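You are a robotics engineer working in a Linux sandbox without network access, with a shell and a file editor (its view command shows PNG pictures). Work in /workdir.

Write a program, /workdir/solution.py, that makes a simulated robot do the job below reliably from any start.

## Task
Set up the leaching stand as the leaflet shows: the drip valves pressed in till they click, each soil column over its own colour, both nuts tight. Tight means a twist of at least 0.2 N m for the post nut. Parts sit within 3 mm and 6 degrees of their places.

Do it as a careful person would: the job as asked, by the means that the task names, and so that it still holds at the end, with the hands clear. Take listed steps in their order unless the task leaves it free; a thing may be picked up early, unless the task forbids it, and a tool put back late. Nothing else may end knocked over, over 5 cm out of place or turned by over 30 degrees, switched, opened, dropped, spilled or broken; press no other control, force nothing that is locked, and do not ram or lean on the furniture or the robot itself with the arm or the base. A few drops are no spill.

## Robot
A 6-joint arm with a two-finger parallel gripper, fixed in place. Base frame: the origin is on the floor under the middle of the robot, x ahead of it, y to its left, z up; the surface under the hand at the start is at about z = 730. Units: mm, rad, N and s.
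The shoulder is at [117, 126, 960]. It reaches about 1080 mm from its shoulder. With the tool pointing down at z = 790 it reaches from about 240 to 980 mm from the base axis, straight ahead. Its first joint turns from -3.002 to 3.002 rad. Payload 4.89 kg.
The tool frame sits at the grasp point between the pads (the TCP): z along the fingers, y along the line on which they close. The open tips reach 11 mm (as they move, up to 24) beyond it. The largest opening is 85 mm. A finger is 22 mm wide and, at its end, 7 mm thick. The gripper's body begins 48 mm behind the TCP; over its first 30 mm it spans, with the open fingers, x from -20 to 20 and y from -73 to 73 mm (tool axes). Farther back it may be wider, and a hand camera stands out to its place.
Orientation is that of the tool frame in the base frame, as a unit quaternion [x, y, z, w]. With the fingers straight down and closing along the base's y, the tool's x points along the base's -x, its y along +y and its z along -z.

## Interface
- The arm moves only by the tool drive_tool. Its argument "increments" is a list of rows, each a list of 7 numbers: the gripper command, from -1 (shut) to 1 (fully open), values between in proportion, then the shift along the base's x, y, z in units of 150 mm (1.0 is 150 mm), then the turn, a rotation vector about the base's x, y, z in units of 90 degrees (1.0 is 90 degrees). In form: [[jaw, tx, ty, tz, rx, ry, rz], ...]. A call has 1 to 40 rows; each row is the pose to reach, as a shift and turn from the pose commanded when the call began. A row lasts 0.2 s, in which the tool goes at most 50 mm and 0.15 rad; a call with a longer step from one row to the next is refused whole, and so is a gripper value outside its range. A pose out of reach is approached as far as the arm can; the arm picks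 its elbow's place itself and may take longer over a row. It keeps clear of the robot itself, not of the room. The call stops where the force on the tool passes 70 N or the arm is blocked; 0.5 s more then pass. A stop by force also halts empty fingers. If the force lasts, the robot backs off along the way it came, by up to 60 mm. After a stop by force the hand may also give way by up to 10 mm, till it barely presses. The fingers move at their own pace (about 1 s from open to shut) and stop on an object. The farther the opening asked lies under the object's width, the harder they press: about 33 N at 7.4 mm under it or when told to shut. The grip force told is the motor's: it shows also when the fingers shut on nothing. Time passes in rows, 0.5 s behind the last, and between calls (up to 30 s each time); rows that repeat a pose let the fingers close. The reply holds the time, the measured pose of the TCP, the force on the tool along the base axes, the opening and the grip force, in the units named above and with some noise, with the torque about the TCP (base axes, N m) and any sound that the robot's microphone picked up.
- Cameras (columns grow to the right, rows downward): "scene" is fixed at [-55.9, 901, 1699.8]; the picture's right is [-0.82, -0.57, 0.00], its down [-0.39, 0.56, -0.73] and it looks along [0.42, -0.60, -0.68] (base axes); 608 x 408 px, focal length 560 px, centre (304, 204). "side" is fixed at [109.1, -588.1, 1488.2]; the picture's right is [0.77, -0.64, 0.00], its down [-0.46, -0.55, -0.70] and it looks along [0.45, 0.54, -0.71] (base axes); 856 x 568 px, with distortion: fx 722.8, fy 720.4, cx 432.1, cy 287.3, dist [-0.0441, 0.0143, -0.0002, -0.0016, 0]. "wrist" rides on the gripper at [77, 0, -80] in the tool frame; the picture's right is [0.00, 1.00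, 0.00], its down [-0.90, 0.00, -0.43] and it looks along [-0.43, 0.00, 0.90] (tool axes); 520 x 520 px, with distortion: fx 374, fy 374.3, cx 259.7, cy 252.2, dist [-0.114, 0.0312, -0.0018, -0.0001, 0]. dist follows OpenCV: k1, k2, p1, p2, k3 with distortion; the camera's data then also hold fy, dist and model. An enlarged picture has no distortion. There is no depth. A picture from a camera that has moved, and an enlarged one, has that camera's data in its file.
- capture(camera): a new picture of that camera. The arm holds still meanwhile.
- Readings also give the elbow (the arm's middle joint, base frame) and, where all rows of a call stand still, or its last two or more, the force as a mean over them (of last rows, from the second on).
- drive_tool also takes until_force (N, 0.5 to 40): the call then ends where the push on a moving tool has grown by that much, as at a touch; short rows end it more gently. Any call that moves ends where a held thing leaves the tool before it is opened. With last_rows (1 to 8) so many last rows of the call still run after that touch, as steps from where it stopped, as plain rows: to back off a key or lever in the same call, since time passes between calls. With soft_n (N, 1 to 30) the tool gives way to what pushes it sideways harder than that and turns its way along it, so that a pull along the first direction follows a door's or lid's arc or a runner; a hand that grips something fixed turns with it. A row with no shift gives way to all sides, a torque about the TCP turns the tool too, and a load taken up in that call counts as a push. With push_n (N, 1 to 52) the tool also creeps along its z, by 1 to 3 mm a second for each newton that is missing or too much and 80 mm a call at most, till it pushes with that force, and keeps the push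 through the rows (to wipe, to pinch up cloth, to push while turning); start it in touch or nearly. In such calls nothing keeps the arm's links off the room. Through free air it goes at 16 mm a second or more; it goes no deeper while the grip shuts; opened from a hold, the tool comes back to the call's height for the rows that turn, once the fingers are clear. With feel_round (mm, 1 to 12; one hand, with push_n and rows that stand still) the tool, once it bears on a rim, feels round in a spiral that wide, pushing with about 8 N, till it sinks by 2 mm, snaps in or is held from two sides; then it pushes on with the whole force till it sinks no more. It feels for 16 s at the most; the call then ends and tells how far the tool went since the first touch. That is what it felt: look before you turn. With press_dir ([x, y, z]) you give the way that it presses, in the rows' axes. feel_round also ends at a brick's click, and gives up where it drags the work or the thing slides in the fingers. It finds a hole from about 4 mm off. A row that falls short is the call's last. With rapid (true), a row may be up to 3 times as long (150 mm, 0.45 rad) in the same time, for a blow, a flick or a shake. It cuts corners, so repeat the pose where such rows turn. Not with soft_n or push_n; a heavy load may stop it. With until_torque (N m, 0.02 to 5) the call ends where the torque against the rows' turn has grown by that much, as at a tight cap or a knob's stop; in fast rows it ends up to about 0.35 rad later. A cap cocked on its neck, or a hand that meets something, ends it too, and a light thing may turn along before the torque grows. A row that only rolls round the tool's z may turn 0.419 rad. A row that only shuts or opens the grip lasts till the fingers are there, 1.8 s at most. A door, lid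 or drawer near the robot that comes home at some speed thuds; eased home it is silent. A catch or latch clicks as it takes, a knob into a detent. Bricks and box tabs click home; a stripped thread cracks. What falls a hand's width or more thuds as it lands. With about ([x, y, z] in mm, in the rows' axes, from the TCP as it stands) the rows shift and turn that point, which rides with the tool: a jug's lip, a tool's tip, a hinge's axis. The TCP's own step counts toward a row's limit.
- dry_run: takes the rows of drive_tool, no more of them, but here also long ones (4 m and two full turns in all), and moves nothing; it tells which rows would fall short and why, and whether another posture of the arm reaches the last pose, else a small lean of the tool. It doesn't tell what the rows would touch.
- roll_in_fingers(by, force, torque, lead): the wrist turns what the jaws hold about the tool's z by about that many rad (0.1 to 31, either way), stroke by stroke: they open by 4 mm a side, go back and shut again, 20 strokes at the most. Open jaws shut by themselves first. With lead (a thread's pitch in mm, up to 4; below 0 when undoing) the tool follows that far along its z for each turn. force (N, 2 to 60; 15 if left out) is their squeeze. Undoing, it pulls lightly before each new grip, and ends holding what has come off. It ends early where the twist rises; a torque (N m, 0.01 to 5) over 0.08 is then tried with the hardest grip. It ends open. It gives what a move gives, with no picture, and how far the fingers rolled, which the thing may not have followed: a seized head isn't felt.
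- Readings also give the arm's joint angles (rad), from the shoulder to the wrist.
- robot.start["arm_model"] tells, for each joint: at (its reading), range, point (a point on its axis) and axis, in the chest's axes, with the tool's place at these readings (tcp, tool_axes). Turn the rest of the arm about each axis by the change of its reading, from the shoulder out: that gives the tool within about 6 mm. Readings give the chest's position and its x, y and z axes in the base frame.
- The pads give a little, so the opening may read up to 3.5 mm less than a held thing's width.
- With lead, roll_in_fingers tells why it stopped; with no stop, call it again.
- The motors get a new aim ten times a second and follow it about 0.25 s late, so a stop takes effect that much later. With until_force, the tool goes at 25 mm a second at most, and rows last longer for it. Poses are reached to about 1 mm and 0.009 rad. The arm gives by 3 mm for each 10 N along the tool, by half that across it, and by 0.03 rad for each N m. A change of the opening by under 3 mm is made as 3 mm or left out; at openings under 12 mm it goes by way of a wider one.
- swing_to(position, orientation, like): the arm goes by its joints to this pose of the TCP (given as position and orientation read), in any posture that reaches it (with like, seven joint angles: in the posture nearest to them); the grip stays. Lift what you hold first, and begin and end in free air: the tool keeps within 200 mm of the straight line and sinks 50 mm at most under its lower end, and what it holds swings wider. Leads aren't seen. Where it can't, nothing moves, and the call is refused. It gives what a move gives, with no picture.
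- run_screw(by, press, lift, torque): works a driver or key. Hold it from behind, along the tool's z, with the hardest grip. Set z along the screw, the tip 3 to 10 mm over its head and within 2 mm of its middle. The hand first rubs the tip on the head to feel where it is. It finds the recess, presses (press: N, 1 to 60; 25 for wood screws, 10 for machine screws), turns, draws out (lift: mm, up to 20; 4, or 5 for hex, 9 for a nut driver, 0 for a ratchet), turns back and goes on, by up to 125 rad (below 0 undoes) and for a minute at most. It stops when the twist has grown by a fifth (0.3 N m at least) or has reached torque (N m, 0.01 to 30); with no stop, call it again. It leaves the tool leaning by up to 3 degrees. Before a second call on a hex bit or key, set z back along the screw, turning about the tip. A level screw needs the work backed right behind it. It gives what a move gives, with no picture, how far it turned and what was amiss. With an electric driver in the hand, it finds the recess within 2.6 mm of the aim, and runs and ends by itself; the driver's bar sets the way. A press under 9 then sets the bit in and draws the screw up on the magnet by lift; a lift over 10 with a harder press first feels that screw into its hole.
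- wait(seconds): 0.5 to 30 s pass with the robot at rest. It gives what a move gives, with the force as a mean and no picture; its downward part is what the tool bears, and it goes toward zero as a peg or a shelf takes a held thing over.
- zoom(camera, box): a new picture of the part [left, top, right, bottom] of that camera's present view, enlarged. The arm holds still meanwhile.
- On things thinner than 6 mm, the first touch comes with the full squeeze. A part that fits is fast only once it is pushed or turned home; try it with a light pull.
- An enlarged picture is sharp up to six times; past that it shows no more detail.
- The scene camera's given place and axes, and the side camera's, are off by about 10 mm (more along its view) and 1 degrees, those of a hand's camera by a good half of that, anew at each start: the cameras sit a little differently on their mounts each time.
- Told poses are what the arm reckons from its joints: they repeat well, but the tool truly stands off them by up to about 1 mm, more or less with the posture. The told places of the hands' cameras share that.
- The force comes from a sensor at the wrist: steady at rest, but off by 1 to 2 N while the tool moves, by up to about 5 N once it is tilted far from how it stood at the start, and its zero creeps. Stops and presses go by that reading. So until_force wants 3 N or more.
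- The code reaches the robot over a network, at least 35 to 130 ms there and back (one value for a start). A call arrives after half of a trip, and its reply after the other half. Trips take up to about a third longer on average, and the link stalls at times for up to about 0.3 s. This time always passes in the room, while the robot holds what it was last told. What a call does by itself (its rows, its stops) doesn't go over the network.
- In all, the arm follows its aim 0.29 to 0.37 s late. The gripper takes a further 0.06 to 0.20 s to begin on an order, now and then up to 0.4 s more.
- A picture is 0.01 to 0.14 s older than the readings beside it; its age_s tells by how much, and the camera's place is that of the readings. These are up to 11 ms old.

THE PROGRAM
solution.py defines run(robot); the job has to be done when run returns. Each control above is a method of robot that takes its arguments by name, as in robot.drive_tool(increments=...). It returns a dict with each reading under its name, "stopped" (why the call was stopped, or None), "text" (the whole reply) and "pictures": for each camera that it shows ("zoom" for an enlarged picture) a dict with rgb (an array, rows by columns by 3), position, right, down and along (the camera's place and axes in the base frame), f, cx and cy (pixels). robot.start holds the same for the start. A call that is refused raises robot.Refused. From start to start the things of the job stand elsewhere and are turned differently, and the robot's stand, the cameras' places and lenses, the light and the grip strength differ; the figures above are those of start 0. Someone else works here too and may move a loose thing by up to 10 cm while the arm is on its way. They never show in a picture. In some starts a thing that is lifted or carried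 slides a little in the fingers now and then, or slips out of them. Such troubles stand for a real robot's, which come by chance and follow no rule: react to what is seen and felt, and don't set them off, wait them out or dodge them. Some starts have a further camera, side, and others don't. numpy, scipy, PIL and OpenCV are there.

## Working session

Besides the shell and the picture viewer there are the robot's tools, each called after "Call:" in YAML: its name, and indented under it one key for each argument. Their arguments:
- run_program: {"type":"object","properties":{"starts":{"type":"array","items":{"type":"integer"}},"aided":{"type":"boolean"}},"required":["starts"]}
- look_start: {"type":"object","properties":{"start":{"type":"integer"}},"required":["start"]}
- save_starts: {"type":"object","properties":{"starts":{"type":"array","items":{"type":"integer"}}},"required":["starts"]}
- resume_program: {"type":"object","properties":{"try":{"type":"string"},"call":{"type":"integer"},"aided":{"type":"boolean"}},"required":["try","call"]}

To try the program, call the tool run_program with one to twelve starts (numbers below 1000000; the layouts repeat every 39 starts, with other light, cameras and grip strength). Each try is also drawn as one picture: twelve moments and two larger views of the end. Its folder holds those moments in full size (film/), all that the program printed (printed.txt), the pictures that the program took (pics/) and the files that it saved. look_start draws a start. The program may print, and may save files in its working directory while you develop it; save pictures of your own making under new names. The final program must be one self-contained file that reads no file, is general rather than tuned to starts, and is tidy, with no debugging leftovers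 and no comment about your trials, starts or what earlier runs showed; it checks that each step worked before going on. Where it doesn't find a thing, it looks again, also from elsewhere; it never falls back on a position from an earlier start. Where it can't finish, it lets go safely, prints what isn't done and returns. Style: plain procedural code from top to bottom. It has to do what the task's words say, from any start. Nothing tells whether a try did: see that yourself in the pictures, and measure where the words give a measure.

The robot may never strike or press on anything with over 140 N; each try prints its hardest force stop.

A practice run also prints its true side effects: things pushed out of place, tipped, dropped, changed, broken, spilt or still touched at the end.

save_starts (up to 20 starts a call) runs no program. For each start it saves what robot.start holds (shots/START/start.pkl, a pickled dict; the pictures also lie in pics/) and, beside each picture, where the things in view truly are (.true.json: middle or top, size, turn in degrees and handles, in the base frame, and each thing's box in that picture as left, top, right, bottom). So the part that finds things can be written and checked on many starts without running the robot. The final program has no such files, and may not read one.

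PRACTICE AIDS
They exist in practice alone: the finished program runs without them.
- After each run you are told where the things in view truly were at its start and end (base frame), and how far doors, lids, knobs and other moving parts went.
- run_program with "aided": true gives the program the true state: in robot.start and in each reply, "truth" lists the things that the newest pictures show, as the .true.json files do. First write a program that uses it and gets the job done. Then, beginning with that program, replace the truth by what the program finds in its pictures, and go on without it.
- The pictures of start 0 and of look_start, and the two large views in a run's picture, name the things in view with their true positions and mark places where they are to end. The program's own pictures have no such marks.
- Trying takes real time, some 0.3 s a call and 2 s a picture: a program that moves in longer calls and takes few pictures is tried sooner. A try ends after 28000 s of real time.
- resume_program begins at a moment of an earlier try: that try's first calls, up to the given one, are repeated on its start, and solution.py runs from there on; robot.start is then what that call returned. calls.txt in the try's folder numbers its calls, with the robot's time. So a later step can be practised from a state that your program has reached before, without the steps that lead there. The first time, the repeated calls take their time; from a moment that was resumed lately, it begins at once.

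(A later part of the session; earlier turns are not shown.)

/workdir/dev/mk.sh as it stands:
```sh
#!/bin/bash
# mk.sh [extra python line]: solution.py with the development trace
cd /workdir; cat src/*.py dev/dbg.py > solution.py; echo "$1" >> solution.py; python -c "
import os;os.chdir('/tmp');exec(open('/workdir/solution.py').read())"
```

```bash
cd /workdir; cat src/d_search.py
```

```text
# ---------------------------------------------------------------- search for things in pictures

HUES = {"red": (36, 13, 0.3), "orange": (62, 9, 0.45), "yellow": (82, 10, 0.45),
        "green": (155, 35, 0.15), "blue": (246, 20, 0.3), "slate": (235, 45, 0.04)}
PLANES = [*range(8), *HUES, "sleeve", "dark"]
CELL, TILE, PLAN = 2.0, 18, 400
GROUNDS = ("stand", "holder mat", "rail mat")
ON_TABLE = (20, 20, 0.01, 1e-5, 1e-5, 0.2)
FAINT, PLAIN = 0.14, 0.38  # the merits from which a sighting is worth a close look, and from which it needs none


def tint_masks(view, tones):
    """Where the given tones of a view show each tint."""
    red, yellow = tones[..., 1] - view["white"][1], tones[..., 2] - view["white"][2]
    hue, strength = np.arctan2(yellow, red) / DEG % 360, np.hypot(red, yellow)
    masks = {tint: (np.abs(hue - mid) < play) & (strength > least) for tint, (mid, play, least) in HUES.items()}
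    masks["sleeve"] = np.any([masks[colour] for colour in COLOURS], axis=0)
    masks["dark"] = (tones[..., 0] < view["white"][0] - 0.6) & (strength < 0.13)
    return masks


def tint_shares(thing, views):
    """For each tint, how often the thing's coloured spots show it; under None, how often they show their own."""
    spots, tints = to_world(thing, thing["shape"]["spots"]), thing["shape"]["tints"]
    counts, total = dict.fromkeys([None, *PLANES[8:]], 0.0), 1e-6
    for view in views if tints else ():
        pixels = project(view, spots)[0]
        inside = in_picture(view, pixels)
        masks = tint_masks(view, sample(view["tones"], pixels))
        masks[None] = np.array([masks[tint][k] for k, tint in enumerate(tints)])
        counts = {tint: counts[tint] + masks[tint][inside].sum() for tint in counts}
        total += inside.sum()
    return {tint: count / total for tint, count in counts.items()}


def explain(view, known):
    """A copy of the view with masks of the pixels that are off the known things' edges, and that these don't cover."""
    unexplained, uncovered = np.ones((2, *view["rgb"].shape[:2]), np.uint8)
    for thing in list(known) + view["veils"]:
        points, tangents = outline(thing, view["eye"])
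        strokes = project(view, np.stack([points - 2.5 * tangents, points + 2.5 * tangents], 1))[0]
        cv2.polylines(unexplained, strokes.clip(-9000, 9000).round().astype(np.int32), False, 0, 4)
        pieces = [lattice(box, 400) for box in thing["shape"]["boxes"] if thing["kind"] not in GROUNDS]
        pieces += [np.vstack([circle(x, y, r, z, 6)[0] for z in ends]) for x, y, r, *ends in thing["shape"]["rods"]]
        for piece in pieces:
            hull = cv2.convexHull(project(view, to_world(thing, piece))[0].clip(-9000, 9000).astype(np.int32))
            cv2.fillConvexPoly(uncovered, hull, 0)
            if is_round(thing) or thing["kind"] == "fingers":
                cv2.fillConvexPoly(unexplained, hull, 0)
    return dict(view, unexplained=unexplained, uncovered=uncovered)


def without_long_edges(view):
    """A copy of an explained view in which straight edges, longer than any round part, count as explained too."""
    lines = cv2.createLineSegmentDetector(cv2.LSD_REFINE_NONE).detect((40 * view["tones"][..., 0]).astype(np.uint8))[0]
    ends = np.reshape([] if lines is None else lines, (-1, 2, 2))
    long = length(ends[:, 0] - ends[:, 1]) > 90 * view["f"] / length(aim_of(view, TABLE) - view["eye"])
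    return dict(view, unexplained=cv2.polylines(view["unexplained"].copy(), ends[long].astype(np.int32), False, 0, 8))


def evidence(view):
    """Planes that speak for or against an edge in each of eight directions, and each tint, at each pixel.
    They are silent where known things explain the picture."""
    tones = view["tones"]
    gx, gy = cv2.Sobel(tones, -1, 1, 0, scale=0.125), cv2.Sobel(tones, -1, 0, 1, scale=0.125)
    ones = np.ones(3, np.float32)
    along, aslant = (cv2.GaussianBlur(part @ ones, (0, 0), 1.6) for part in (gy * gy - gx * gx, -2 * gx * gy))
    power = np.hypot(along, aslant) + 1e-12
    clean = np.maximum(np.sqrt(power) - 0.6 * view["grain"], 0)
    strength = view["unexplained"] * clean / (clean + view["grain"])
    planes = [cv2.dilate(strength * np.maximum((along * cos + aslant * sin) / power, 0) ** 2, np.ones((5, 5)))
              for cos, sin, _ in circle(0, 0, 1, 0, np.pi / 8)[0][::2].tolist()]
    planes = [planes[k] - 0.5 * planes[k - 4] + 0.1 for k in range(8)]
    planes += [cv2.blur(mask.astype(np.float32), (3, 3)) for mask in tint_masks(view, tones).values()]
    weight = view["unexplained"] * np.where(view["uncovered"], 100, 35).astype(np.float32)
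    return [(plane - 0.3) * weight for plane in planes]


def from_above(view, planes, corner, cell, size):
    """The planes laid onto a level grid that begins at the corner; its rows run along y, its columns along x."""
    lens = np.array([[view["f"], 0, view["centre"][0]], [0, view["f"], view["centre"][1]], [0, 0, 1]])
    warp = lens @ view["axes"].T @ np.column_stack([cell * X, cell * Y, corner - view["eye"]])
    return np.array([cv2.warpPerspective(plane, warp, tuple(size), flags=cv2.WARP_INVERSE_MAP | cv2.INTER_LINEAR)
                     for plane in planes])


def ground_seen(views, z):
    """The corner of the area that the views look at, at height z, and its size."""
    aims = np.array([aim_of(view, z) for view in views])
    return aims.min(0) - (230, 230, 0), np.ptp(aims, axis=0)[:2] + 460


def direction_planes(steps):
    return np.round(np.arctan2(steps[..., 1], steps[..., 0]) / (np.pi / 8)).astype(int) % 8


def guess_flat(kind, views, rest, count):
    """Likely poses of a thing that rests at the given height, by the pattern of its main face."""
    shape = SHAPES[kind]
    lean = LEAFLET_LEAN if kind == "leaflet" else np.eye(3)
    points, tangents, spots = (shape[key] @ lean.T for key in ("points", "tangents", "spots"))
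    face = spots[0, 2] if len(spots) else shape["boxes"][0, 2, 1]
    on_face = np.flatnonzero(np.abs(points[:, 2] - face) < 8)
    on_face = on_face[::max(1, len(on_face) // 90)]
    pivot = points[on_face].mean(0) * (1, 1, 0)
    points, tangents = np.vstack([points[on_face], spots]) - pivot, tangents[on_face]
    cell = 3.0
    rim = int(length(points[:, :2]).max() / cell) + 2
    corner, extent = ground_seen(views, rest + face)
    columns, rows = (extent / cell).astype(int)
    total, seen = 0, 0.5
    for view in views:
        planes = evidence(view)
        aim = aim_of(view, rest + face)
        order = direction_planes(project(view, aim + circle(0, 0, 1, 0, np.pi / 8)[0][:8])[0] - project(view, aim)[0])
        layers = [planes[k] for k in order] + planes[8:] + [np.ones_like(planes[0])]
        plan = from_above(view, layers, corner - (rim * cell, rim * cell, 0), cell, (columns + 2 * rim, rows + 2 * rim))
        total, seen = total + plan[:-1], seen + plan[-1]
    fused = np.array([(plane + cv2.dilate(plane, np.ones((3, 3)))) / 2 for plane in total / seen]).astype(np.int16)
    guesses = []
    for yaw in np.arange(0, 180 if "bar" in kind else 360, 2.5) * DEG:
        turn = spin(yaw * Z)
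        layers = [*direction_planes(tangents @ turn.T), *map(PLANES.index, shape["tints"])]
        score = np.zeros((rows, columns), np.int16)
        for layer, (u, v, _) in zip(layers, np.round(points @ turn.T / cell).astype(int) + rim):
            score += fused[layer, v:v + rows, u:u + columns]
        for _ in range(2):
            v, u = np.unravel_index(score.argmax(), score.shape)
            guesses.append((score[v, u], corner + (u * cell, v * cell, -face) - turn @ pivot, turn @ lean))
            score[max(v - 15, 0):v + 15, max(u - 15, 0):u + 15] = -9999
    return best_guesses(kind, guesses, count, 0)


def best_guesses(kind, guesses, count, axis, known=()):
    """The best guesses that aren't inside known things, and differ in place or in the direction of the given axis."""
    kept = []
    for score, p, R in sorted(guesses, key=lambda guess: -guess[0]):
        thing = dict(thing_at(kind, p, R), score=score)
        near = [other for other in kept if length(middle(other) - middle(thing)) < 22]
        alike = any(other["R"][:, axis] @ R[:, axis] > 0.85 and abs(other["p"][2] - p[2]) < 6 for other in near)
        if len(near) < 4 and not alike and standoff(thing, neighbours(known, thing, 40), 0) > -5:
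            kept.append(thing)
        if len(kept) == count:
            break
    return kept


@lru_cache(None)
def stencils(kind):
    """A round part's outline about its middle, as points and tangents, seen from 0 to 180 degrees off its axis."""
    part = thing_at(kind, -Z * height_of(kind) / 2)
    outlines = [outline(part, spin(aspect * DEG * Y) @ Z * 380) for aspect in range(0, 181, 5)]
    return np.array([np.array(both)[:, np.linspace(0, len(both[0]) - 1, 48).astype(int)] for both in outlines])


@lru_cache(None)
def rest_poses(kind):
    """Axes in which a round part may stand, lie or lean, and the height of its middle in each."""
    tilts = {"cup": (48, 90), "nut": (25, 48, 90), "valve": (65, 90, 112)}.get(kind, (24, 47, 69, 90))
    axes = [Z, -Z] + [spin(yaw * DEG * Z) @ spin(tilt * DEG * Y) @ Z for tilt in tilts
                      for yaw in range(0, 360, 12 if tilt == 90 and kind != "nut" else 24)]
    heights = [axis[2] * height_of(kind) / 2 - lowest(thing_at(kind, 0 * Z, axes_along(axis))) for axis in axes]
    return np.array(axes), np.array(heights)


def tile_scores(kind, view, plan, origin, centre):
    """The evidence for a round part in each of its rest poses, at each cell of the tile round the centre."""
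    axes, heights = rest_poses(kind)
    towards = unit(view["eye"] - centre - 20 * Z + 0.01 * X)
    cosine = axes @ towards
    across = unit(towards - axes * cosine[:, None])
    frames = np.stack([across, np.cross(axes, across), axes], 1)
    stencil = stencils(kind)[np.round(np.arccos(cosine.clip(-1, 1)) / (5 * DEG)).astype(int)]
    middles = (centre + np.outer(heights, Z))[:, None]
    points = stencil[:, 0] @ frames + middles
    layers = direction_planes(project(view, points + stencil[:, 1] @ frames)[0] - project(view, points)[0])
    shape = SHAPES[kind]
    points = np.hstack([points, (shape["spots"] - Z * height_of(kind) / 2) @ frames + middles])
    layers = np.hstack([layers, np.tile([*map(PLANES.index, shape["tints"])], (len(axes), 1)).astype(int)])
    rays = points - view["eye"]
    cells = (view["eye"] + rays * (origin[2] - view["eye"][2]) / rays[..., 2:] - origin) / CELL - TILE // 2
    cells = np.round(cells).astype(int).clip(0, PLAN - TILE)
    return sliding_window_view(plan, (TILE, TILE), (1, 2))[layers, cells[..., 1], cells[..., 0]].sum(1, dtype=np.int16)


def floors_near(known, place, reach):
    """Heights of the level tops, the table's included, on which something may rest near the place."""
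    heights, covered = [], TABLE - 1
    for thing in known:
        if not is_round(thing) and tilt_of(thing["R"]) < 0.2:
            box = thing["shape"]["boxes"][0]
            outside = (np.abs(to_local(thing, place)) - box[:, 1])[:2].max()
            top = thing["p"][2] + box[2, 1]
            heights += [top] * int(outside < reach)
            covered = max(covered, top - 1) if outside < -reach else covered
    return [height for height in heights + [TABLE] if height > covered]


def guess_round(kind, views, plans, known, count):
    """Likely poses of round parts of a kind, from each view's plan of evidence."""
    corner, extent = ground_seen(views, TABLE + 20)
    axes, heights = rest_poses(kind)
    layers = sorted(set(map(PLANES.index, SHAPES[kind]["tints"]))) or list(range(8))
    guesses = []
    reach = 30 if kind == "column" else TILE
    centres = corner + [(x, y, 0) for x, y in product(*(np.arange(0, size, CELL * TILE) for size in extent))]
    in_view = [in_picture(view, project(view, centres)[0], 8) for view in views]
    for k, centre in enumerate(centres):
        sources, lively = [], 0
        for view, (plan, origin), shown in zip(views, plans, in_view):
            if shown[k]:
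                u, v = ((centre - origin)[:2] / CELL).astype(int).clip(reach, PLAN - reach)
                sources.append((view, plan, origin))
                lively += (plan[layers, v - reach:v + reach, u - reach:u + reach] > 20).sum() > 12 * len(layers)
        for floor in floors_near(known, centre, 24) if lively > 0.3 * len(sources) else ():
            centre[2] = floor
            scores = sum(tile_scores(kind, *source, centre) for source in sources) / (len(sources) + 0.7)
            for pose in np.argsort(-scores.max((1, 2)))[:4]:
                v, u = np.unravel_index(scores[pose].argmax(), (TILE, TILE))
                place = centre + ((u - TILE // 2) * CELL, (v - TILE // 2) * CELL, heights[pose])
                R = axes_along(axes[pose])
                if scores[pose, v, u] > 0:
                    guesses.append((scores[pose, v, u], place - axes[pose] * height_of(kind) / 2, R))
    return best_guesses(kind, guesses, count, 2, known)


def plan_of(view):
    origin = aim_of(view, TABLE + 28) - (PLAN * CELL / 2, PLAN * CELL / 2, 0)
    return from_above(view, evidence(view), origin, CELL, (PLAN, PLAN)).astype(np.int8), origin


def neighbours(known, thing, reach):
    """The things within reach of one; the leaflet, which overhangs, counts from farther off."""
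    return [other for other in known if other is not thing
            and distance_to(other, middle(thing)) < reach * (4 if other["kind"] == "leaflet" else 1)]


def showing(views, thing, border=0):
    return [view for view in views if not is_round(thing) or in_picture(view, project(view, middle(thing))[0], border)]


def coverage(thing, views):
    """The share of the thing that two pictures show; what only one shows counts by half."""
    points = to_world(thing, thing["shape"]["points"])
    return np.mean(np.minimum(sum(in_picture(view, project(view, points)[0]) / 2 for view in views), 1))


def standoff(part, known, floor=TABLE):
    """The least distance of a part from the table and other things; below zero where it would be inside them."""
    points = to_world(part, np.vstack([skin(part["kind"]), Z * height_of(part["kind"]) / 2]))
    return min([points[:, 2].min() - floor] + [distance_to(other, points).min() for other in known])


def appraise(part, views, others):
    """The fitted part with its merit: how well its outline, tints and rest agree with the views."""
    shares = tint_shares(part, views)
    expected = 0.15 if part["kind"] == "valve" and abs(part["R"][2, 2]) > 0.9 else 0.6
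    tinted = min(1.0, 0.2 + shares[None] / expected) if part["shape"]["tints"] else 1.0
    resting = np.clip(1.3 - abs(standoff(part, others)) / 6, 0.3, 1)
    likely = 0.3 if length(part["p"][:2]) > 1150 else 0.75 if part["R"][2, 2] < -0.8 else 1.0
    return dict(part, colour=max(COLOURS, key=shares.get),
                merit=part["support"] * tinted * resting * likely * coverage(part, views))


def judge(guess, views, known):
    """The guess fitted to the views, with its merit. A part keeps its height and tilt if a free fit does worse."""
    views = showing(views, guess)
    if guess["kind"] not in KIT:
        thing = fit(guess, views, known, (9, 5, 3, 1.5), ON_TABLE)
        return dict(thing, merit=thing["support"] * coverage(thing, views))
    others = neighbours(known, guess, 70 if is_round(guess) else 170)
    slid = fit(guess, views, others, (6, 3.5) if is_round(guess) else (9, 5), (20, 20, 0.05, 0.002, 0.002, 0.5))
    free = fit(slid, views, others, (2.5, 1.5) if tilt_of(guess["R"]) < 0.05 and is_round(guess) else (5, 3, 1.5))
    if is_round(free) and tilt_of(free["R"]) < 6 * DEG:
        free = fit(dict(free, R=np.eye(3)), views, others, (2.5, 1.5), (5, 5, 5, 1e-4, 1e-4, 1e-4))
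    free = appraise(free, views, others)
    slid = appraise(slid, views, others) if slid["support"] > free["merit"] + 0.05 else free
    return slid if slid["merit"] > free["merit"] + 0.05 else free


def reconsider(part, views, known):
    """A round part whose fit is only fair is tried in all rest poses at its place; gives one that is clearly better."""
    if not FAINT < part["merit"] < 0.5:
        return part
    bulk = skin(part["kind"]).mean(0)
    centre, fits = to_world(part, bulk), []
    for axis, floor in product(rest_poses(part["kind"])[0], floors_near(known, centre, 10)):
        turned = dict(part, p=centre - axes_along(axis) @ bulk, R=axes_along(axis))
        fits.append(judge(moved(turned, (floor - lowest(turned)) * Z, 0 * Z, centre), views, known))
    fits = sorted(fits, key=lambda thing: -thing["merit"])[:4]
    fits += [judge(dict(pose, p=pose["p"] + shift * pose["R"][:, 2]), views, known)
             for thing in fits for pose in (thing, turned_over(thing)) for shift in (-5, 5)]
    return max([part, *fits], key=lambda thing: thing["merit"] + 0.05 * (thing is part))


@lru_cache(None)
def telltale(kind):
    """The shape of a round part with only those rings that tell which way up it is."""
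    shape = SHAPES[kind]
    own, mirrored = (np.column_stack([length(points[:, :2]), points[:, 2]])
                     for points in (shape["points"], to_world(turned_over(thing_at(kind, 0 * Z)), shape["points"])))
    keep = (length(own[:, None] - mirrored).min(1) > 2.5) & (np.arange(len(own)) >= shape["sunk"])
    return dict(shape, points=shape["points"][keep], tangents=shape["tangents"][keep], sunk=0, flanks=np.zeros((0, 5)))


def either_way_up(part, views, known):
    """Of a round part and the same turned over, the one that the views bear out."""
    others, marks = neighbours(known, part, 70), telltale(part["kind"])
    return max(part, judge(turned_over(part), views, known),
               key=lambda thing: thing["merit"] + 0.5 * support(dict(thing, shape=marks), showing(views, part), others))


def accept(guesses, views, known, wanted, least):
    """Fits the guesses and gives the best ones that have a place of their own, as many of each kind as wanted."""
    fits, taken = sorted((judge(guess, views, known) for guess in guesses), key=lambda thing: -thing["merit"]), []
    for thing in fits:
        room = sum(other["kind"] == thing["kind"] for other in taken) < wanted[thing["kind"]]
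        apart = all(length(middle(thing) - middle(other)) > 13 for other in taken) and standoff(thing, taken, 0) > -5
        if room and apart and thing["merit"] > least:
            taken.append(thing)
    return taken


def find_bars(views, known, wanted, least):
    views = [explain(view, known) for view in views]
    rests = (12,) if least > 0.4 else (0, 25, 45, 70, 105)
    guesses = [guess for kind in wanted for rest in rests for guess in guess_flat(kind, views, TABLE + rest, 4)]
    return accept(guesses, views, known, wanted, least)


def socket_guesses(views, known, wanted):
    """Poses of the wanted parts in those sockets of the holder mat that are in view and not known to be taken."""
    guesses = [thing_at(kind, to_world(mat, (x, y, z))) for mat in known if mat["kind"] == "holder mat"
               for kind, x, z in SOCKETS if kind in wanted for y in STATIONS]
    return [guess for guess in guesses if showing(views, guess) and standoff(guess, neighbours(known, guess, 40)) > -5]


def find_rounds(views, known, wanted, least):
    views = [without_long_edges(explain(view, known)) for view in views]
    plans, spare = [plan_of(view) for view in views], 40 if least < PLAIN else 16
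    guesses = [guess for kind in wanted for guess in guess_round(kind, views, plans, known, spare + 3 * wanted[kind])]
    return accept(guesses + socket_guesses(views, known, wanted), views, known, wanted, least)


def find_parts(views, known, wanted):
    """Searches the views for so many parts of each kind: the plain ones first, then the rest in what these leave."""
    found, bars, rounds = [], ("valve bar", "guide bar"), ("column", "valve", "cup", "nut", "vial")
    for kinds, least in ((bars, 0.5), (rounds[:3], 0.42), (bars, 0.35), (rounds, PLAIN)):
        short = {kind: wanted.get(kind, 0) - sum(part["kind"] == kind for part in found) for kind in kinds}
        short = {kind: count for kind, count in short.items() if count > 0}
        if short:
            found += (find_bars if kinds is bars else find_rounds)(views, known + found, short, least)
    return found
```

```bash
cd /workdir; cat src/e_reach.py src/f_plan.py src/g_move.py
```

```text
# ---------------------------------------------------------------- the arm, the hand and the room that they need

ARM_BASE = np.array([60.0, 0.0, 960.0])
UPPER_ARM, FOREARM, WRIST_ASIDE, WRIST_LINK, WRIST_CAP, HAND_LENGTH = 425.0, 392.0, 134.0, 100.0, 35.0, 242.0
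JOINT_RANGES = np.array([(-2.0, 2.0), (-1.2, 1.8), (0.3, 2.72), (-0.9, 4.55), (0.35, 2.8), (-2.97, 2.97)])
CAMERA_PLACE = np.array([77.0, 0.0, -80.0])
CAMERA_AXES = np.array([[0, 1, 0], [-0.9027, 0, -0.4303], [-0.4303, 0, 0.9027]]).T
GROUND_CORNER, GROUND_SIZE = np.array([100, -800]), np.array([1200, 1600])
MARGINS = (1, 2, 4, 8, 16, 64)
ROOMY, WIDE, ARM_WIDE = 3, 4, 5


def posture(p, R):
    """For tool poses: the joint angles, their least margin to the ends of their ranges, and points along the arm."""
    p, R = np.reshape(p, (-1, 3)), np.reshape(R, (-1, 3, 3))
    tool_x, tool_z = R[..., 0], R[..., 2]
    wrist = p - HAND_LENGTH * tool_z - ARM_BASE
    base = np.arctan2(wrist[:, 1], wrist[:, 0]) - np.arcsin(WRIST_ASIDE / np.maximum(length(wrist[:, :2]), 135))
    ahead = np.column_stack([np.cos(base), np.sin(base), 0 * base])
    aside = np.cross(Z, ahead)
    pitch = np.arctan2(-(tool_z * ahead).sum(1), -tool_z[:, 2])
    link = np.cos(pitch)[:, None] * ahead - np.outer(np.sin(pitch), Z)
    knuckle = wrist - WRIST_LINK * link
    out, up = (knuckle * ahead).sum(1), knuckle[:, 2]
    bend = np.arccos(((out ** 2 + up ** 2 - UPPER_ARM ** 2 - FOREARM ** 2) / (2 * UPPER_ARM * FOREARM)).clip(-1, 1))
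    shoulder = np.arctan2(out, up) - np.arctan2(FOREARM * np.sin(bend), UPPER_ARM + FOREARM * np.cos(bend))
    swing = np.arccos((tool_z * aside).sum(1).clip(-1, 1))
    roll = np.arctan2((tool_x * np.cross(link, tool_z)).sum(1), -(tool_x * link).sum(1))
    joints = np.column_stack([base, shoulder, bend, shoulder + bend - pitch, swing, roll])
    margin = np.minimum(joints - JOINT_RANGES[:, 0], JOINT_RANGES[:, 1] - joints).min(1)
    elbow = UPPER_ARM * (np.sin(shoulder)[:, None] * ahead + np.outer(np.cos(shoulder), Z))
    chain = [elbow, knuckle - WRIST_ASIDE * aside, knuckle, wrist]
    points = [a + share * (b - a) for a, b in zip(chain, chain[1:]) for share in (0.5, 0.75, 1.0)]
    return joints, margin, np.stack(points + [knuckle - WRIST_CAP * link], 1) + ARM_BASE


def tool_poses(joints):
    """The tool's places and axes for rows of joint angles."""
    base, shoulder, bend, wrist, swing, roll = joints.T[..., None]
    ahead = np.cos(base) * X + np.sin(base) * Y
    aside = np.cross(Z, ahead)
    link = np.cos(shoulder + bend - wrist) * ahead - np.sin(shoulder + bend - wrist) * Z
    tool_z = np.cos(swing) * aside + np.sin(swing) * np.cross(aside, link)
    tool_x = np.sin(roll) * np.cross(link, tool_z) - np.cos(roll) * link
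    p = ARM_BASE + WRIST_ASIDE * aside + WRIST_LINK * link + HAND_LENGTH * tool_z
    for size, angle in ((UPPER_ARM, shoulder), (FOREARM, shoulder + bend)):
        p = p + size * (np.sin(angle) * ahead + np.cos(angle) * Z)
    return p, np.stack([tool_x, np.cross(tool_z, tool_x), tool_z], -1)


def tool_tilt(R):
    return np.arccos((-R[..., 2, 2]).clip(-1, 1))


def strain(p, R, headroom):
    """A cost of tool poses for leaning and for nearing the arm's limits, there and so far above."""
    margin = np.minimum(posture(p, R)[1], posture(p + headroom * Z, R)[1])
    cost = (tool_tilt(R) / (45 * DEG)) ** 2 + np.maximum(0.25 - margin, 0) * 4
    return np.where(margin > 0.06, cost, np.inf)


def tip_reach(width):
    """How far the fingertips reach beyond the grasp point at this opening."""
    return np.sqrt(57.5 ** 2 - (width / 2 - 5.7) ** 2) - 33


def finger_boxes(width):
    """The pads, their backs, the knuckles and the links at this opening, in the tool's axes."""
    half, tip = width / 2, tip_reach(width)
    boxes = [(11, half, half + 7.5, tip - 38, tip), (8, half + 7, half + 13.5, tip - 42, tip - 6),
             (14.5, half + 2, half + 30, tip - 60, tip - 41), (19.5, 0, 55 + half / 3, -105, min(tip - 58, -44))]
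    return np.reshape([(-x, x, *sorted((side * y0, side * y1)), z0, z1)
                       for x, y0, y1, z0, z1 in boxes for side in (-1, 1)], (-1, 3, 2))


@lru_cache(None)
def hand_points(opening, shut):
    """Points all over the hand and the room that its pads sweep as they shut to the given width.
    The fourth column is the first of the margins that suits a point's spacing."""
    boxes = finger_boxes(opening)
    boxes[:2, 2, 1] = tip_reach(shut)
    boxes[0, 1, 1], boxes[1, 1, 0] = -shut / 2, shut / 2
    fine = np.vstack([lattice(box, step) for box, step in zip(boxes, (5.5, 5.5, 7.5, 7.5))])
    body = [(-32, 32, -40, 40, -105, -78), (-55, -28, -24, 24, -125, -82), (69, 97, -14, 14, -109, -79),
            (40, 70, -12, 12, -126, -98)]
    coarse = np.vstack([lattice(box, 15) for box in [*boxes[4:], *np.reshape(body, (-1, 3, 2))]]
                       + [circle(0, 0, 39 if z > -170 else 45, z, 15)[0] for z in range(-220, -100, 15)])
    return np.vstack([np.insert(fine, 3, 0, 1), np.insert(coarse, 3, ROOMY, 1)])


@lru_cache(80)
def tops_of(kind, place, axes):
    """The cells of the ground under a thing, and the height of its top over each."""
    thing = thing_at(kind, place, np.reshape(axes, (3, 3)))
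    corners = to_world(thing, skin(kind))[:, :2] - GROUND_CORNER
    low, high = np.clip([corners.min(0) - 2, corners.max(0) + 3], 0, GROUND_SIZE).astype(int)
    cells = np.mgrid[low[0]:high[0], low[1]:high[1]].reshape(2, -1)
    starts = to_local(thing, np.insert(cells.T + GROUND_CORNER, 2, 0, 1))
    enter, leave = crossings(thing["shape"], starts, thing["R"][2:], 0)
    return tuple(cells), np.where(enter < leave, leave, 0).max(1)


def relief(things, floor=TABLE):
    """Maps of the height of what is highest over each mm of the table, widened by each of the margins."""
    maps = np.full((len(MARGINS), *GROUND_SIZE), floor, np.float32)
    for thing in things:
        cells, tops = tops_of(thing["kind"], tuple(thing["p"]), tuple(thing["R"].flat))
        maps[-1][cells] = np.maximum(maps[-1][cells], tops)
    for level, more in enumerate(np.diff([0, *MARGINS])):
        form = cv2.MORPH_RECT if level == ARM_WIDE else cv2.MORPH_ELLIPSE
        maps[level] = cv2.dilate(maps[level - 1], cv2.getStructuringElement(form, (2 * more + 1, 2 * more + 1)))
    return maps


def height_over(maps, level, points):
    cells = (points[..., :2] - (GROUND_CORNER - 0.5)).astype(int).clip(0, GROUND_SIZE - 1)
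    return points[..., 2] - maps[level, cells[..., 0], cells[..., 1]]


def air_under(p, R, hand, maps, level):
    """For tool poses: how far the hand could sink before it meets the map of the given margin, or the arm its map."""
    points = hand[:, :3] @ R.transpose(0, 2, 1) + p[:, None]
    gaps = height_over(maps, np.maximum(level, hand[:, 3].astype(int)), points) - hand[:, 3]
    return np.minimum(gaps.min(1), height_over(maps, ARM_WIDE, posture(p, R)[2]).min(1) - MARGINS[ARM_WIDE])


def crowding(p, R, hand, maps):
    """A cost of tool poses for coming near things, there or on the way straight down to them,
    and for things that hide the fingertips from the camera."""
    costs, free, tips = np.full(len(p), np.inf), np.arange(len(p)), hand[hand[:, 2] > 5]
    for points, level, cost in ((tips, 0, np.inf), (hand, 0, 4), (hand, 1, 2), (hand, 2, 0.6), (hand, 3, 0)):
        free = free[air_under(p[free], R[free], points, maps, level) > 1.0]
        costs[free] = cost
    sight = np.linspace(20 * Z, CAMERA_PLACE, 10)[3:-1] @ R.transpose(0, 2, 1) + p[:, None]
    return costs + 0.8 * (height_over(maps, ROOMY, sight).min(1) < 0)


# ---------------------------------------------------------------- plans for grasping, releasing and pushing

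# For round parts: the radius and the span along the axis of what the pads take, and how far down the pads may reach.
GRIPS = {"vial": (15, 2, 55, (17, 23, 29, 35, 41)), "valve": (10, 16, 32, (8, 10.5, 13, 16.5, 20, 24)),
         "nut": (13.4, 5, 15, (-3, 0, 3, 6.5, 8)), "column": (12, 8, 83, (20, 35, 48, 54, 60, 66)),
         "cup": (18, 10, 40, (5, 11, 17, 23))}
# The leaflet's steps in their order, each with its places along the stand.
STEPS = {"vial": STATIONS, "valve bar": (0.0,), "valve": STATIONS, "guide bar": (0.0,), "nut": POSTS,
         "column": STATIONS, "cup": STATIONS}
# The height of each part's origin on the stand, and the heights over that at which it enters and at which it is let go.
SEATS = {"vial": (9, 13, 0), "valve bar": (VALVE_SHOULDER, 83, 0), "valve": (68, 16, 5),
         "guide bar": (GUIDE_SHOULDER, 20, 0), "nut": (145, 10, 5.5), "column": (102, 43, 0), "cup": (175, 10, 0)}
# How far the widest piece of a part is under its proper height when the part is upside down in its seat.
SUNK_UPSIDE_DOWN = {"vial": 0, "nut": 5.5, "cup": 26}
# The heights at which the posts become as thick as the holes of each bar.
GATES = {"valve bar": GUIDE_SHOULDER, "guide bar": POST_TOP}
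STEEPEST = 64 * DEG
HANDY_REACH = 660


def seat_of(stand, kind, x, raised=0.0):
    return dict(thing_at(kind, to_world(stand, (x, 0, SEATS[kind][0] + raised)), stand["R"]), station=x, cost=0.0)


def grip_width(kind):
    return 2 * GRIPS[kind][0] if kind in GRIPS else np.ptp(SHAPES[kind]["boxes"][0, 1])


def turns_of(thing):
    """The axes in which a part looks as it does now."""
    return np.array([thing["R"] @ spin(angle * DEG * Z) for angle in range(0, 360, 10 if is_round(thing) else 180)])


def bar_holds(kind):
    """Holds across a bar; the tool leans along it to reach one that lies far out."""
    width, ways = grip_width(kind), []
    for lean, x, low in product(np.radians([0, -13, 13, -24, 24]), (0, -15, 15, -30, 30, -55, 55), (-2.5, 0, 2, 4)):
        R = spin(lean * Y) @ DOWN
        p = (x, 0, low + 11 * abs(np.sin(lean))) - tip_reach(width) * R[:, 2]
        ways.append((p, R, width, abs(x) / 20 + max(low, 0) / 3 + 45 * lean ** 2))
    return ways


def flank_holds(kind):
    """Holds on the body of a round part, with the tool at each slant to its axis."""
    radius, bottom, top, lows = GRIPS[kind]
    tip = tip_reach(2 * radius)
    pad = np.array([(x, 0, z) for x in (-11, 11) for z in (tip - 38, tip)])
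    line = np.outer(np.arange(bottom + 0.25, top, 0.5), Z)
    palm = lattice([(-20, 20), (0, 0), (-60, -41)], 4)
    ways = []
    for slant, low in product(np.arange(-165, 181, 15) * DEG, lows):
        R = spin(slant * Y) @ DOWN
        corners = pad @ R.T
        forward = 1 if R[0, 2] > 0 else -1
        centred = 11 * abs(np.cos(slant)) + 13 * abs(np.sin(slant))
        for beyond in sorted({min(centred, limit) for limit in (5, radius - 5, radius - 2.8, centred)}):
            along = low - corners[:, 2].min() if abs(slant) < 110 * DEG else top + bottom - low - corners[:, 2].max()
            p = np.array([forward * (beyond - (forward * corners[:, 0]).max()), 0, along])
            touch = (line - p) @ R
            contact = 0.5 * np.sum((np.abs(touch[:, 0]) < 11) & (touch[:, 2] < tip) & (touch[:, 2] > tip - 38))
            share = contact / min(top - bottom, 26)
            if share > 0.45 and distance_to(thing_at(kind, 0 * Z), p + palm @ R.T).min() > 0:
                ways.append((p, R, 2 * radius, 3 * max(1 - share, 0) + 0.25 * max(9 - beyond, 0) + 0.002 * (top - low)))
    return ways


def end_holds(kind):
    """Holds for a part that lies hemmed in: on both its ends, or on the stem or the head of a valve."""
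    tall = height_of(kind)
    grips = [(X, tall, tall / 2, x) for x in (0, -5, 5, -8, 8) if kind != "column"]
    grips += [(Y, width, along, 0) for width, along in ((8, -4), (8, 3), (17, 44.5), (17, 47)) if kind == "valve"]
    return [(along * Z - R @ (x, 0, tip_reach(width) - beyond), R, width, 3 + (x / 5) ** 2 - min(beyond, 12) / 5)
            for axis, width, along, x in grips for R in (spin(90 * DEG * axis), spin(-90 * DEG * axis))
            for beyond in (GRIPS[kind][0] - 2.5, 4.5)[:1 if kind == "cup" else 2]]


@lru_cache(None)
def holds(kind):
    """Ways to hold a part: the tool's places and axes in the part's axes, the widths, and how insecure each is."""
    ways = flank_holds(kind) + end_holds(kind) if kind in GRIPS else bar_holds(kind)
    return [np.array(column) for column in zip(*ways)]


def staleness(part, p, R):
    """A cost of tool poses for being like those in which the hand already failed at this part."""
    unlike = [length(p - place) / 15 + length((R - axes).reshape(-1, 9)) for place, axes in part.get("failed", ())]
    return sum(3 * np.maximum(1 - distance, 0) for distance in unlike)


def grasps(part, maps):
    """Free grasps of a part, roughly from the best on: each with its cost, hold, tool pose, width and opening."""
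    places, axes, widths, insecurity = holds(part["kind"])
    turns = turns_of(dict(part, R=axes_along(part["R"][:, 2])) if is_round(part) else part)
    hold, turn, play = np.reshape(np.meshgrid(range(len(places)), range(len(turns)), (18, 11, 7)), (3, -1))
    p, R = part["p"] + (turns[turn] @ places[hold, :, None])[..., 0], turns[turn] @ axes[hold]
    widths, askew = widths[hold], np.abs(R[:, 2, 1])
    prior = strain(p, R, 120) + staleness(part, p, R) + insecurity[hold] + 40 / play ** 2 + 12 * askew ** 2
    prior[(tool_tilt(R) > STEEPEST) | (askew * 2 * widths > play)] = np.inf
    order = np.argsort(prior)[:np.isfinite(prior).sum()]
    for first in range(0, len(order), 120):
        batch, found = order[first:first + 120], []
        for width, gap in set(zip(widths[batch], play[batch])):
            some = batch[(widths[batch] == width) & (play[batch] == gap)]
            costs = prior[some] + crowding(p[some], R[some], hand_points(width + gap, width), maps)
            found += [{"cost": cost, "bound": prior[batch[0]], "hold": hold[k], "p": p[k], "R": R[k], "width": width,
                       "opening": width + gap} for k, cost in zip(some, costs) if cost < np.inf]
        yield from sorted(found, key=lambda grasp: grasp["cost"])


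def best_release(place, axes, width, goals, maps):
    """The best tool pose that brings a part to one of the goals, given the hold on it.
    The camera had best look down on the part."""
    turns = np.array([turns_of(goal) for goal in goals])
    owner = np.repeat(range(len(goals)), turns.shape[1])
    p = np.array([goal["p"] for goal in goals])[owner] + np.vstack(turns @ place)
    R = np.vstack(turns @ axes)
    prior = np.array([goal["cost"] for goal in goals])[owner] + strain(p, R, 110)
    prior += 2 * (1 - R[:, 2] @ unit(CAMERA_PLACE)) ** 2
    batch = np.flatnonzero(np.isfinite(prior) & (tool_tilt(R) < STEEPEST + 3 * DEG) & (np.abs(R[:, 2, 1]) < 0.1))
    best = {"cost": np.inf}
    for play in (14, 7) if len(batch) else ():
        costs = prior[batch] + 15 / play ** 2 + crowding(p[batch], R[batch], hand_points(width + play, width), maps)
        if costs.min() < best["cost"]:
            k = batch[costs.argmin()]
            best = {"cost": costs.min(), "p": p[k], "R": R[k], "opening": width + play, "goal": goals[owner[k]]}
    return best


def plan_move(part, goals, maps):
    """The best grasp of a part together with its release at one of the goals, and their cost."""
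    places, axes, widths, _ = holds(part["kind"])
    best, releases = {"cost": np.inf}, {}
    for grasp in grasps(part, maps) if goals else ():
        if grasp["bound"] + 0.15 > best["cost"]:
            break
        hold = grasp["hold"]
        if grasp["cost"] + 0.15 < best["cost"]:
            if hold not in releases:
                releases[hold] = best_release(places[hold], axes[hold], widths[hold], goals, maps)
            if grasp["cost"] + releases[hold]["cost"] < best["cost"]:
                best = {"cost": grasp["cost"] + releases[hold]["cost"], "grasp": grasp, "release": releases[hold]}
    return best


def open_ground(maps, places, reach):
    """For places on level ground: how far, up to the reach, nothing stands higher round them."""
    radii = np.arange(8.0, reach, 8)
    clear = [(height_over(maps, ROOMY, places[:, None] + circle(0, 0, r, MAT + 1, 12)[0]) > 0).all(1) for r in radii]
    return 8.0 * np.cumprod(clear, axis=0).sum(0)


def resting_places(kind, seats, mats, maps):
    """Poses on free patches of the mats, or of the table between them, each with the cost of going on to the seats."""
    corners = np.vstack([to_world(mat, lattice(mat["shape"]["boxes"][0], 400)) for mat in mats])
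    spots = lattice([*zip(corners.min(0)[:2] + 60, corners.max(0)[:2] - 45), (0, 0)], 15)
    floors = -height_over(maps, 0, spots[:, None] + lattice([(-40, 40), (-40, 40), (0, 0)], 8))
    spots[:, 2] = floors.max(1)
    spots = spots[(np.ptp(floors, axis=1) < 1) & (spots[:, 2] < TABLE + MAT + 1)]
    costs = (120 - open_ground(maps, spots, 120)) / 40 + np.abs(length(spots[:, :2]) - HANDY_REACH) / 150
    goals = []
    for _ in range(min(4, len(spots))):
        spot, cost = spots[costs.argmin()], costs.min()
        costs[length(spots - spot) < 110] += 9
        if kind in ("vial", "cup", "nut"):
            goals.append(dict(thing_at(kind, spot), cost=cost))
        for turn in np.arange(0, 360, 45) * DEG if kind in GRIPS else ():
            axis = spin(turn * Z) @ unit(spot * (1, 1, 0))
            place = spot + GRIPS[kind][0] * Z - axis * height_of(kind) / 2
            goals.append(dict(thing_at(kind, place, axes_along(axis)), cost=cost + 2))
    return [dict(goal, cost=goal["cost"] + min(plan_move(goal, seats, maps)["cost"], 20)) for goal in goals]


def best_stroke(part, shift, maps):
    """The best level stroke of one finger, edge first, that shifts a part so. The tool leans to draw in a far one."""
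    start, way = np.r_[middle(part)[:2], lowest(part)], unit(shift)
    body, aside = to_world(part, skin(part["kind"])) - start, np.cross(Z, way)
    rises = [rise for rise in (3, 8, 12, 17) if rise < body[:, 2].max() * 0.6]
    lane, finger, facing, rise = np.reshape(np.meshgrid(np.arange(-12, 12.1, 1.5), (-1, 1), (-1, 1), rises), (4, -1))
    upright = np.array([np.column_stack([sign * way, -sign * aside, -Z]) for sign in facing])
    best = {"cost": np.inf}
    for lean, opening in product((0, 28 * DEG), (14, 41, 70)):
        R, front = spin(lean * aside) @ upright, spin(lean * aside) @ way
        rear = np.where(np.abs(body @ aside - lane[:, None]) < 10, body @ front, 0).min(1)
        corner = np.column_stack([(rear - 4 - rise * front[2]) / np.cos(lean), lane + finger * (opening / 2 + 4), rise])
        p = start + corner @ [way, aside, Z] - 11 * front - tip_reach(opening) * R[..., 2]
        costs = np.maximum(strain(p, R, 120), strain(p + shift + 4 * way, R, 120)) + staleness(part, p, R)
        costs, worst = costs + (lane / 9) ** 2 + rise / 5 + lean * body[:, 2].max() / 12, np.zeros(len(p))
        for gone in np.linspace(0, length(shift) + 4, 5):
            free = np.flatnonzero(costs + worst < best["cost"])
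            crowded = crowding(p[free] + gone * way, R[free], hand_points(opening, opening), maps)
            worst[free] = np.maximum(worst[free], crowded)
        k = (costs + worst).argmin()
        if costs[k] + worst[k] < best["cost"]:
            best = {"cost": costs[k] + worst[k], "p": p[k], "R": R[k], "opening": opening, "shift": shift}
    return best


def plan_push(part, things):
    """A stroke that pushes a hemmed-in part toward open ground and off no edge; at best to where it can be grasped."""
    strokes, maps, near = [{"cost": np.inf}], relief(things), neighbours(things, part, 90)
    start = np.r_[middle(part)[:2], lowest(part)]
    for way in circle(0, 0, 1, 0, np.pi / 24)[0]:
        level = 2 * np.cumprod(height_over(maps, 0, start + np.outer(np.arange(2, 62, 2), way)) < 4).sum()
        far = np.clip(level - 14, 8, 24)
        gaps = [standoff(dict(part, p=part["p"] + gone * way + 4 * Z), near) for gone in np.linspace(0, far + 4, 6)]
        if min(gaps[1:]) > min(gaps[0], 0) - 0.5:
            end, stroke = start + far * way, best_stroke(part, far * way, maps)
            remote = max(abs(length(end[:2]) - HANDY_REACH) - 220, 0)
            stroke["cost"] += (60 - level - open_ground(maps, end[None], 48)[0] + remote) / 8
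            strokes.append(stroke)
    strokes.sort(key=lambda stroke: stroke["cost"])
    for repeats, stroke in product((1, 2), strokes):
        if stroke["cost"] < strokes[0]["cost"] + 6 / repeats:
            if next(grasps(dict(part, p=part["p"] + repeats * stroke["shift"]), maps), None):
                return stroke
    return strokes[0]


# ---------------------------------------------------------------- moving
# The rig is a dict with the robot, its last readings and all that is known of the table.

CRUISE_FLOOR = TABLE + 95
GIVE = 0.12  # mm that the tool is moved aside for each N that pushes it sideways


def note(rig, reply):
    rig.update(p=np.array(reply["position"], float), R=Rotation.from_quat(reply["orientation"]).as_matrix(),
               width=reply["width"], force=np.array(reply.get("mean force", reply["contact_force"]), float))
    return reply


def seated(rig):
    return [seat_of(rig["stand"], kind, x) for kind, x in rig["filled"]]


def around(rig, but=None):
    """All things on the table, but one."""
    things = [rig["stand"], *rig["fixtures"], *seated(rig), *rig["loose"]]
    return [thing for thing in things if thing is not but and thing is not None]


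def skyline(rig):
    """The maps that the hand cruises over; they allow for parts in all the seats that are being filled."""
    due = [seat_of(rig["stand"], kind, x, SEATS[kind][2]) for kind, x in rig["due"]]
    return relief(around(rig) + due, CRUISE_FLOOR)


def carried(rig):
    return dict(rig["held"], p=to_world(rig, rig["held"]["p"]), R=rig["R"] @ rig["held"]["R"])


def loaded_hand(rig):
    if not rig["held"]:
        return hand_points(85, 10)
    width = rig["held"]["width"]
    load = to_world(rig["held"], skin(rig["held"]["kind"]))
    return np.vstack([hand_points(width, width), np.insert(load, 3, 0, 1)])


def follow(rig, p, R, **options):
    """Drives the tool through the poses, one for each row, till a call is stopped."""
    for first in range(0, len(p), 22):
        shifts = (p[first:first + 22] - rig["p"]) / 150
        turns = spin_of(R[first:first + 22] @ rig["R"].T) / (90 * DEG)
        rows = np.insert(np.hstack([shifts, turns]), 0, rig["opening"] / 42.5 - 1, 1)
        reply = note(rig, rig["robot"].drive_tool(increments=rows.tolist(), **options))
        if reply["stopped"] or length(rig["p"] - p[:first + 22][-1]) > 7:
            break
    return reply


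def move(rig, p, R=None, step=40, rest=0, **options):
    """Drives the tool straight to a pose, so many mm a row, and rests there for so many rows."""
    turn = spin_of(R @ rig["R"].T) if R is not None else np.zeros(3)
    count = int(max(length(p - rig["p"]) / step, length(turn) / 0.12)) + 1
    shares = np.minimum(np.arange(1, count + rest + 1) / count, 1)
    return follow(rig, rig["p"] + np.outer(shares, p - rig["p"]),
                  np.array([spin(share * turn) @ rig["R"] for share in shares]), **options)


def settle(rig, p, R):
    """Brings the tool to a pose in free air as exactly as the arm can; tells whether the way was free."""
    for _ in range(4):
        if move(rig, p, R, step=5, rest=1, until_force=10)["stopped"]:
            return False
        if length((rig["p"] - p)[:2]) < 0.5 and length(spin_of(R @ rig["R"].T)) < 0.005:
            break
    return length(rig["p"] - p) < 3


def set_grip(rig, opening):
    rig["opening"] = opening
    move(rig, rig["p"], rest=3)


def route(start, end, hand, maps):
    """The lowest way by the joints, from above one tool pose to above another, that keeps the hand over all things.
    An arm that is too far stretched to rise straight up draws in as it rises."""
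    p, R = np.array([start[0], end[0]]), np.array([start[1], end[1]])
    for level, overreach in ((WIDE, 0), (ROOMY, 0), (ROOMY, 0.5)):
        least = np.maximum(14 - air_under(p, R, hand, maps, level), 0)
        for extra in sorted(product((0, 15, 35, 60, 90, 130, 180), repeat=2), key=sum):
            joints, margin, _ = posture(p + np.outer(least + extra, Z), R)
            joints, margin = joints.clip(*(JOINT_RANGES + (-0.02, 0.02)).T), margin + (overreach, 0)
            if margin.min() > -0.02 and air_under(*tool_poses(np.linspace(*joints, 40)), hand, maps, level).min() > 8:
                places, axes = tool_poses(np.linspace(*joints, 600))
                turned = length(spin_of(axes[1:] @ axes[:-1].transpose(0, 2, 1)))
                rows = np.r_[0, np.cumsum(np.maximum(length(np.diff(places, axis=0)) / 38, turned / 0.115))]
                picked = np.searchsorted(rows, np.linspace(0, rows[-1], int(rows[-1]) + 2))
                return places[picked], axes[picked]
    return None


def travel(rig, p, R):
    """Takes the tool up and across to a place straight above the given pose, or at it where that is high enough."""
    hand, maps = loaded_hand(rig), skyline(rig)
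    start, hub = (rig["p"], rig["R"]), (np.array([500, (rig["p"][1] + p[1]) / 2, 1080]), DOWN)
    legs = [route(start, (p, R), hand, maps)]
    if not all(legs):
        legs = [route(start, hub, hand, maps), route(hub, (p, R), hand, maps)]
    if not all(legs):
        return False
    for places, axes in legs:
        if length(places[0] - rig["p"]) > 3 and move(rig, places[0], axes[0], step=30)["stopped"]:
            return False
        if length(places[0] - rig["p"]) > 9 or follow(rig, places[1:], axes[1:])["stopped"]:
            return False
    return length(places[-1] - rig["p"]) < 9


def lower(rig, p, force):
    """Lowers the tool to a place or till it is held up, giving way sideways; tells how far short it stays."""
    unloaded = rig["force"]
    move(rig, p, step=1.5, rest=1, until_force=force)
    for _ in range(6):
        height = rig["p"][2]
        if height < p[2] + 2.5:
            break
        move(rig, rig["p"], rest=2)
        give = GIVE * (rig["force"] - unloaded)[:2]
        move(rig, np.r_[rig["p"][:2] + give, p[2]], step=1.5, rest=1, until_force=force)
        if rig["p"][2] > height - 0.4:
            break
    return rig["p"][2] - p[2]
```

```bash
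cd /workdir; dev/mk.sh "_PATIENCE=14"; tail -2 solution.py; df -h /workdir | tail -1; du -sh runs; nproc; ps aux --sort=-%cpu | head -5
```

```text
_SAVE=True; _RESUME=None; _PATIENCE=12; _STOP=None
_PATIENCE=14
/dev/vda        252G   14G   68G  17% /
11G	runs
2
USER       PID %CPU %MEM    VSZ   RSS TTY      STAT START   TIME COMMAND
root      7020  1.3  0.0      0     0 ?        I    03:06   2:12 [kdamond.0]
root         1  0.7  0.3  65744 13408 ?        S<Ll Jan03   4:26 /process_api --firecracker-init --addr 0.0.0.0:2024 --max-ws-buffer-size 32768 --block-local-connections --log-vsock-port 5002 --control-vsock-port 5001 --listen-vsock-port 2024 --tcp-readiness-only --auth-required
root        43  0.0  0.0      0     0 ?        SN   Jan03   0:09 [khugepaged]
```

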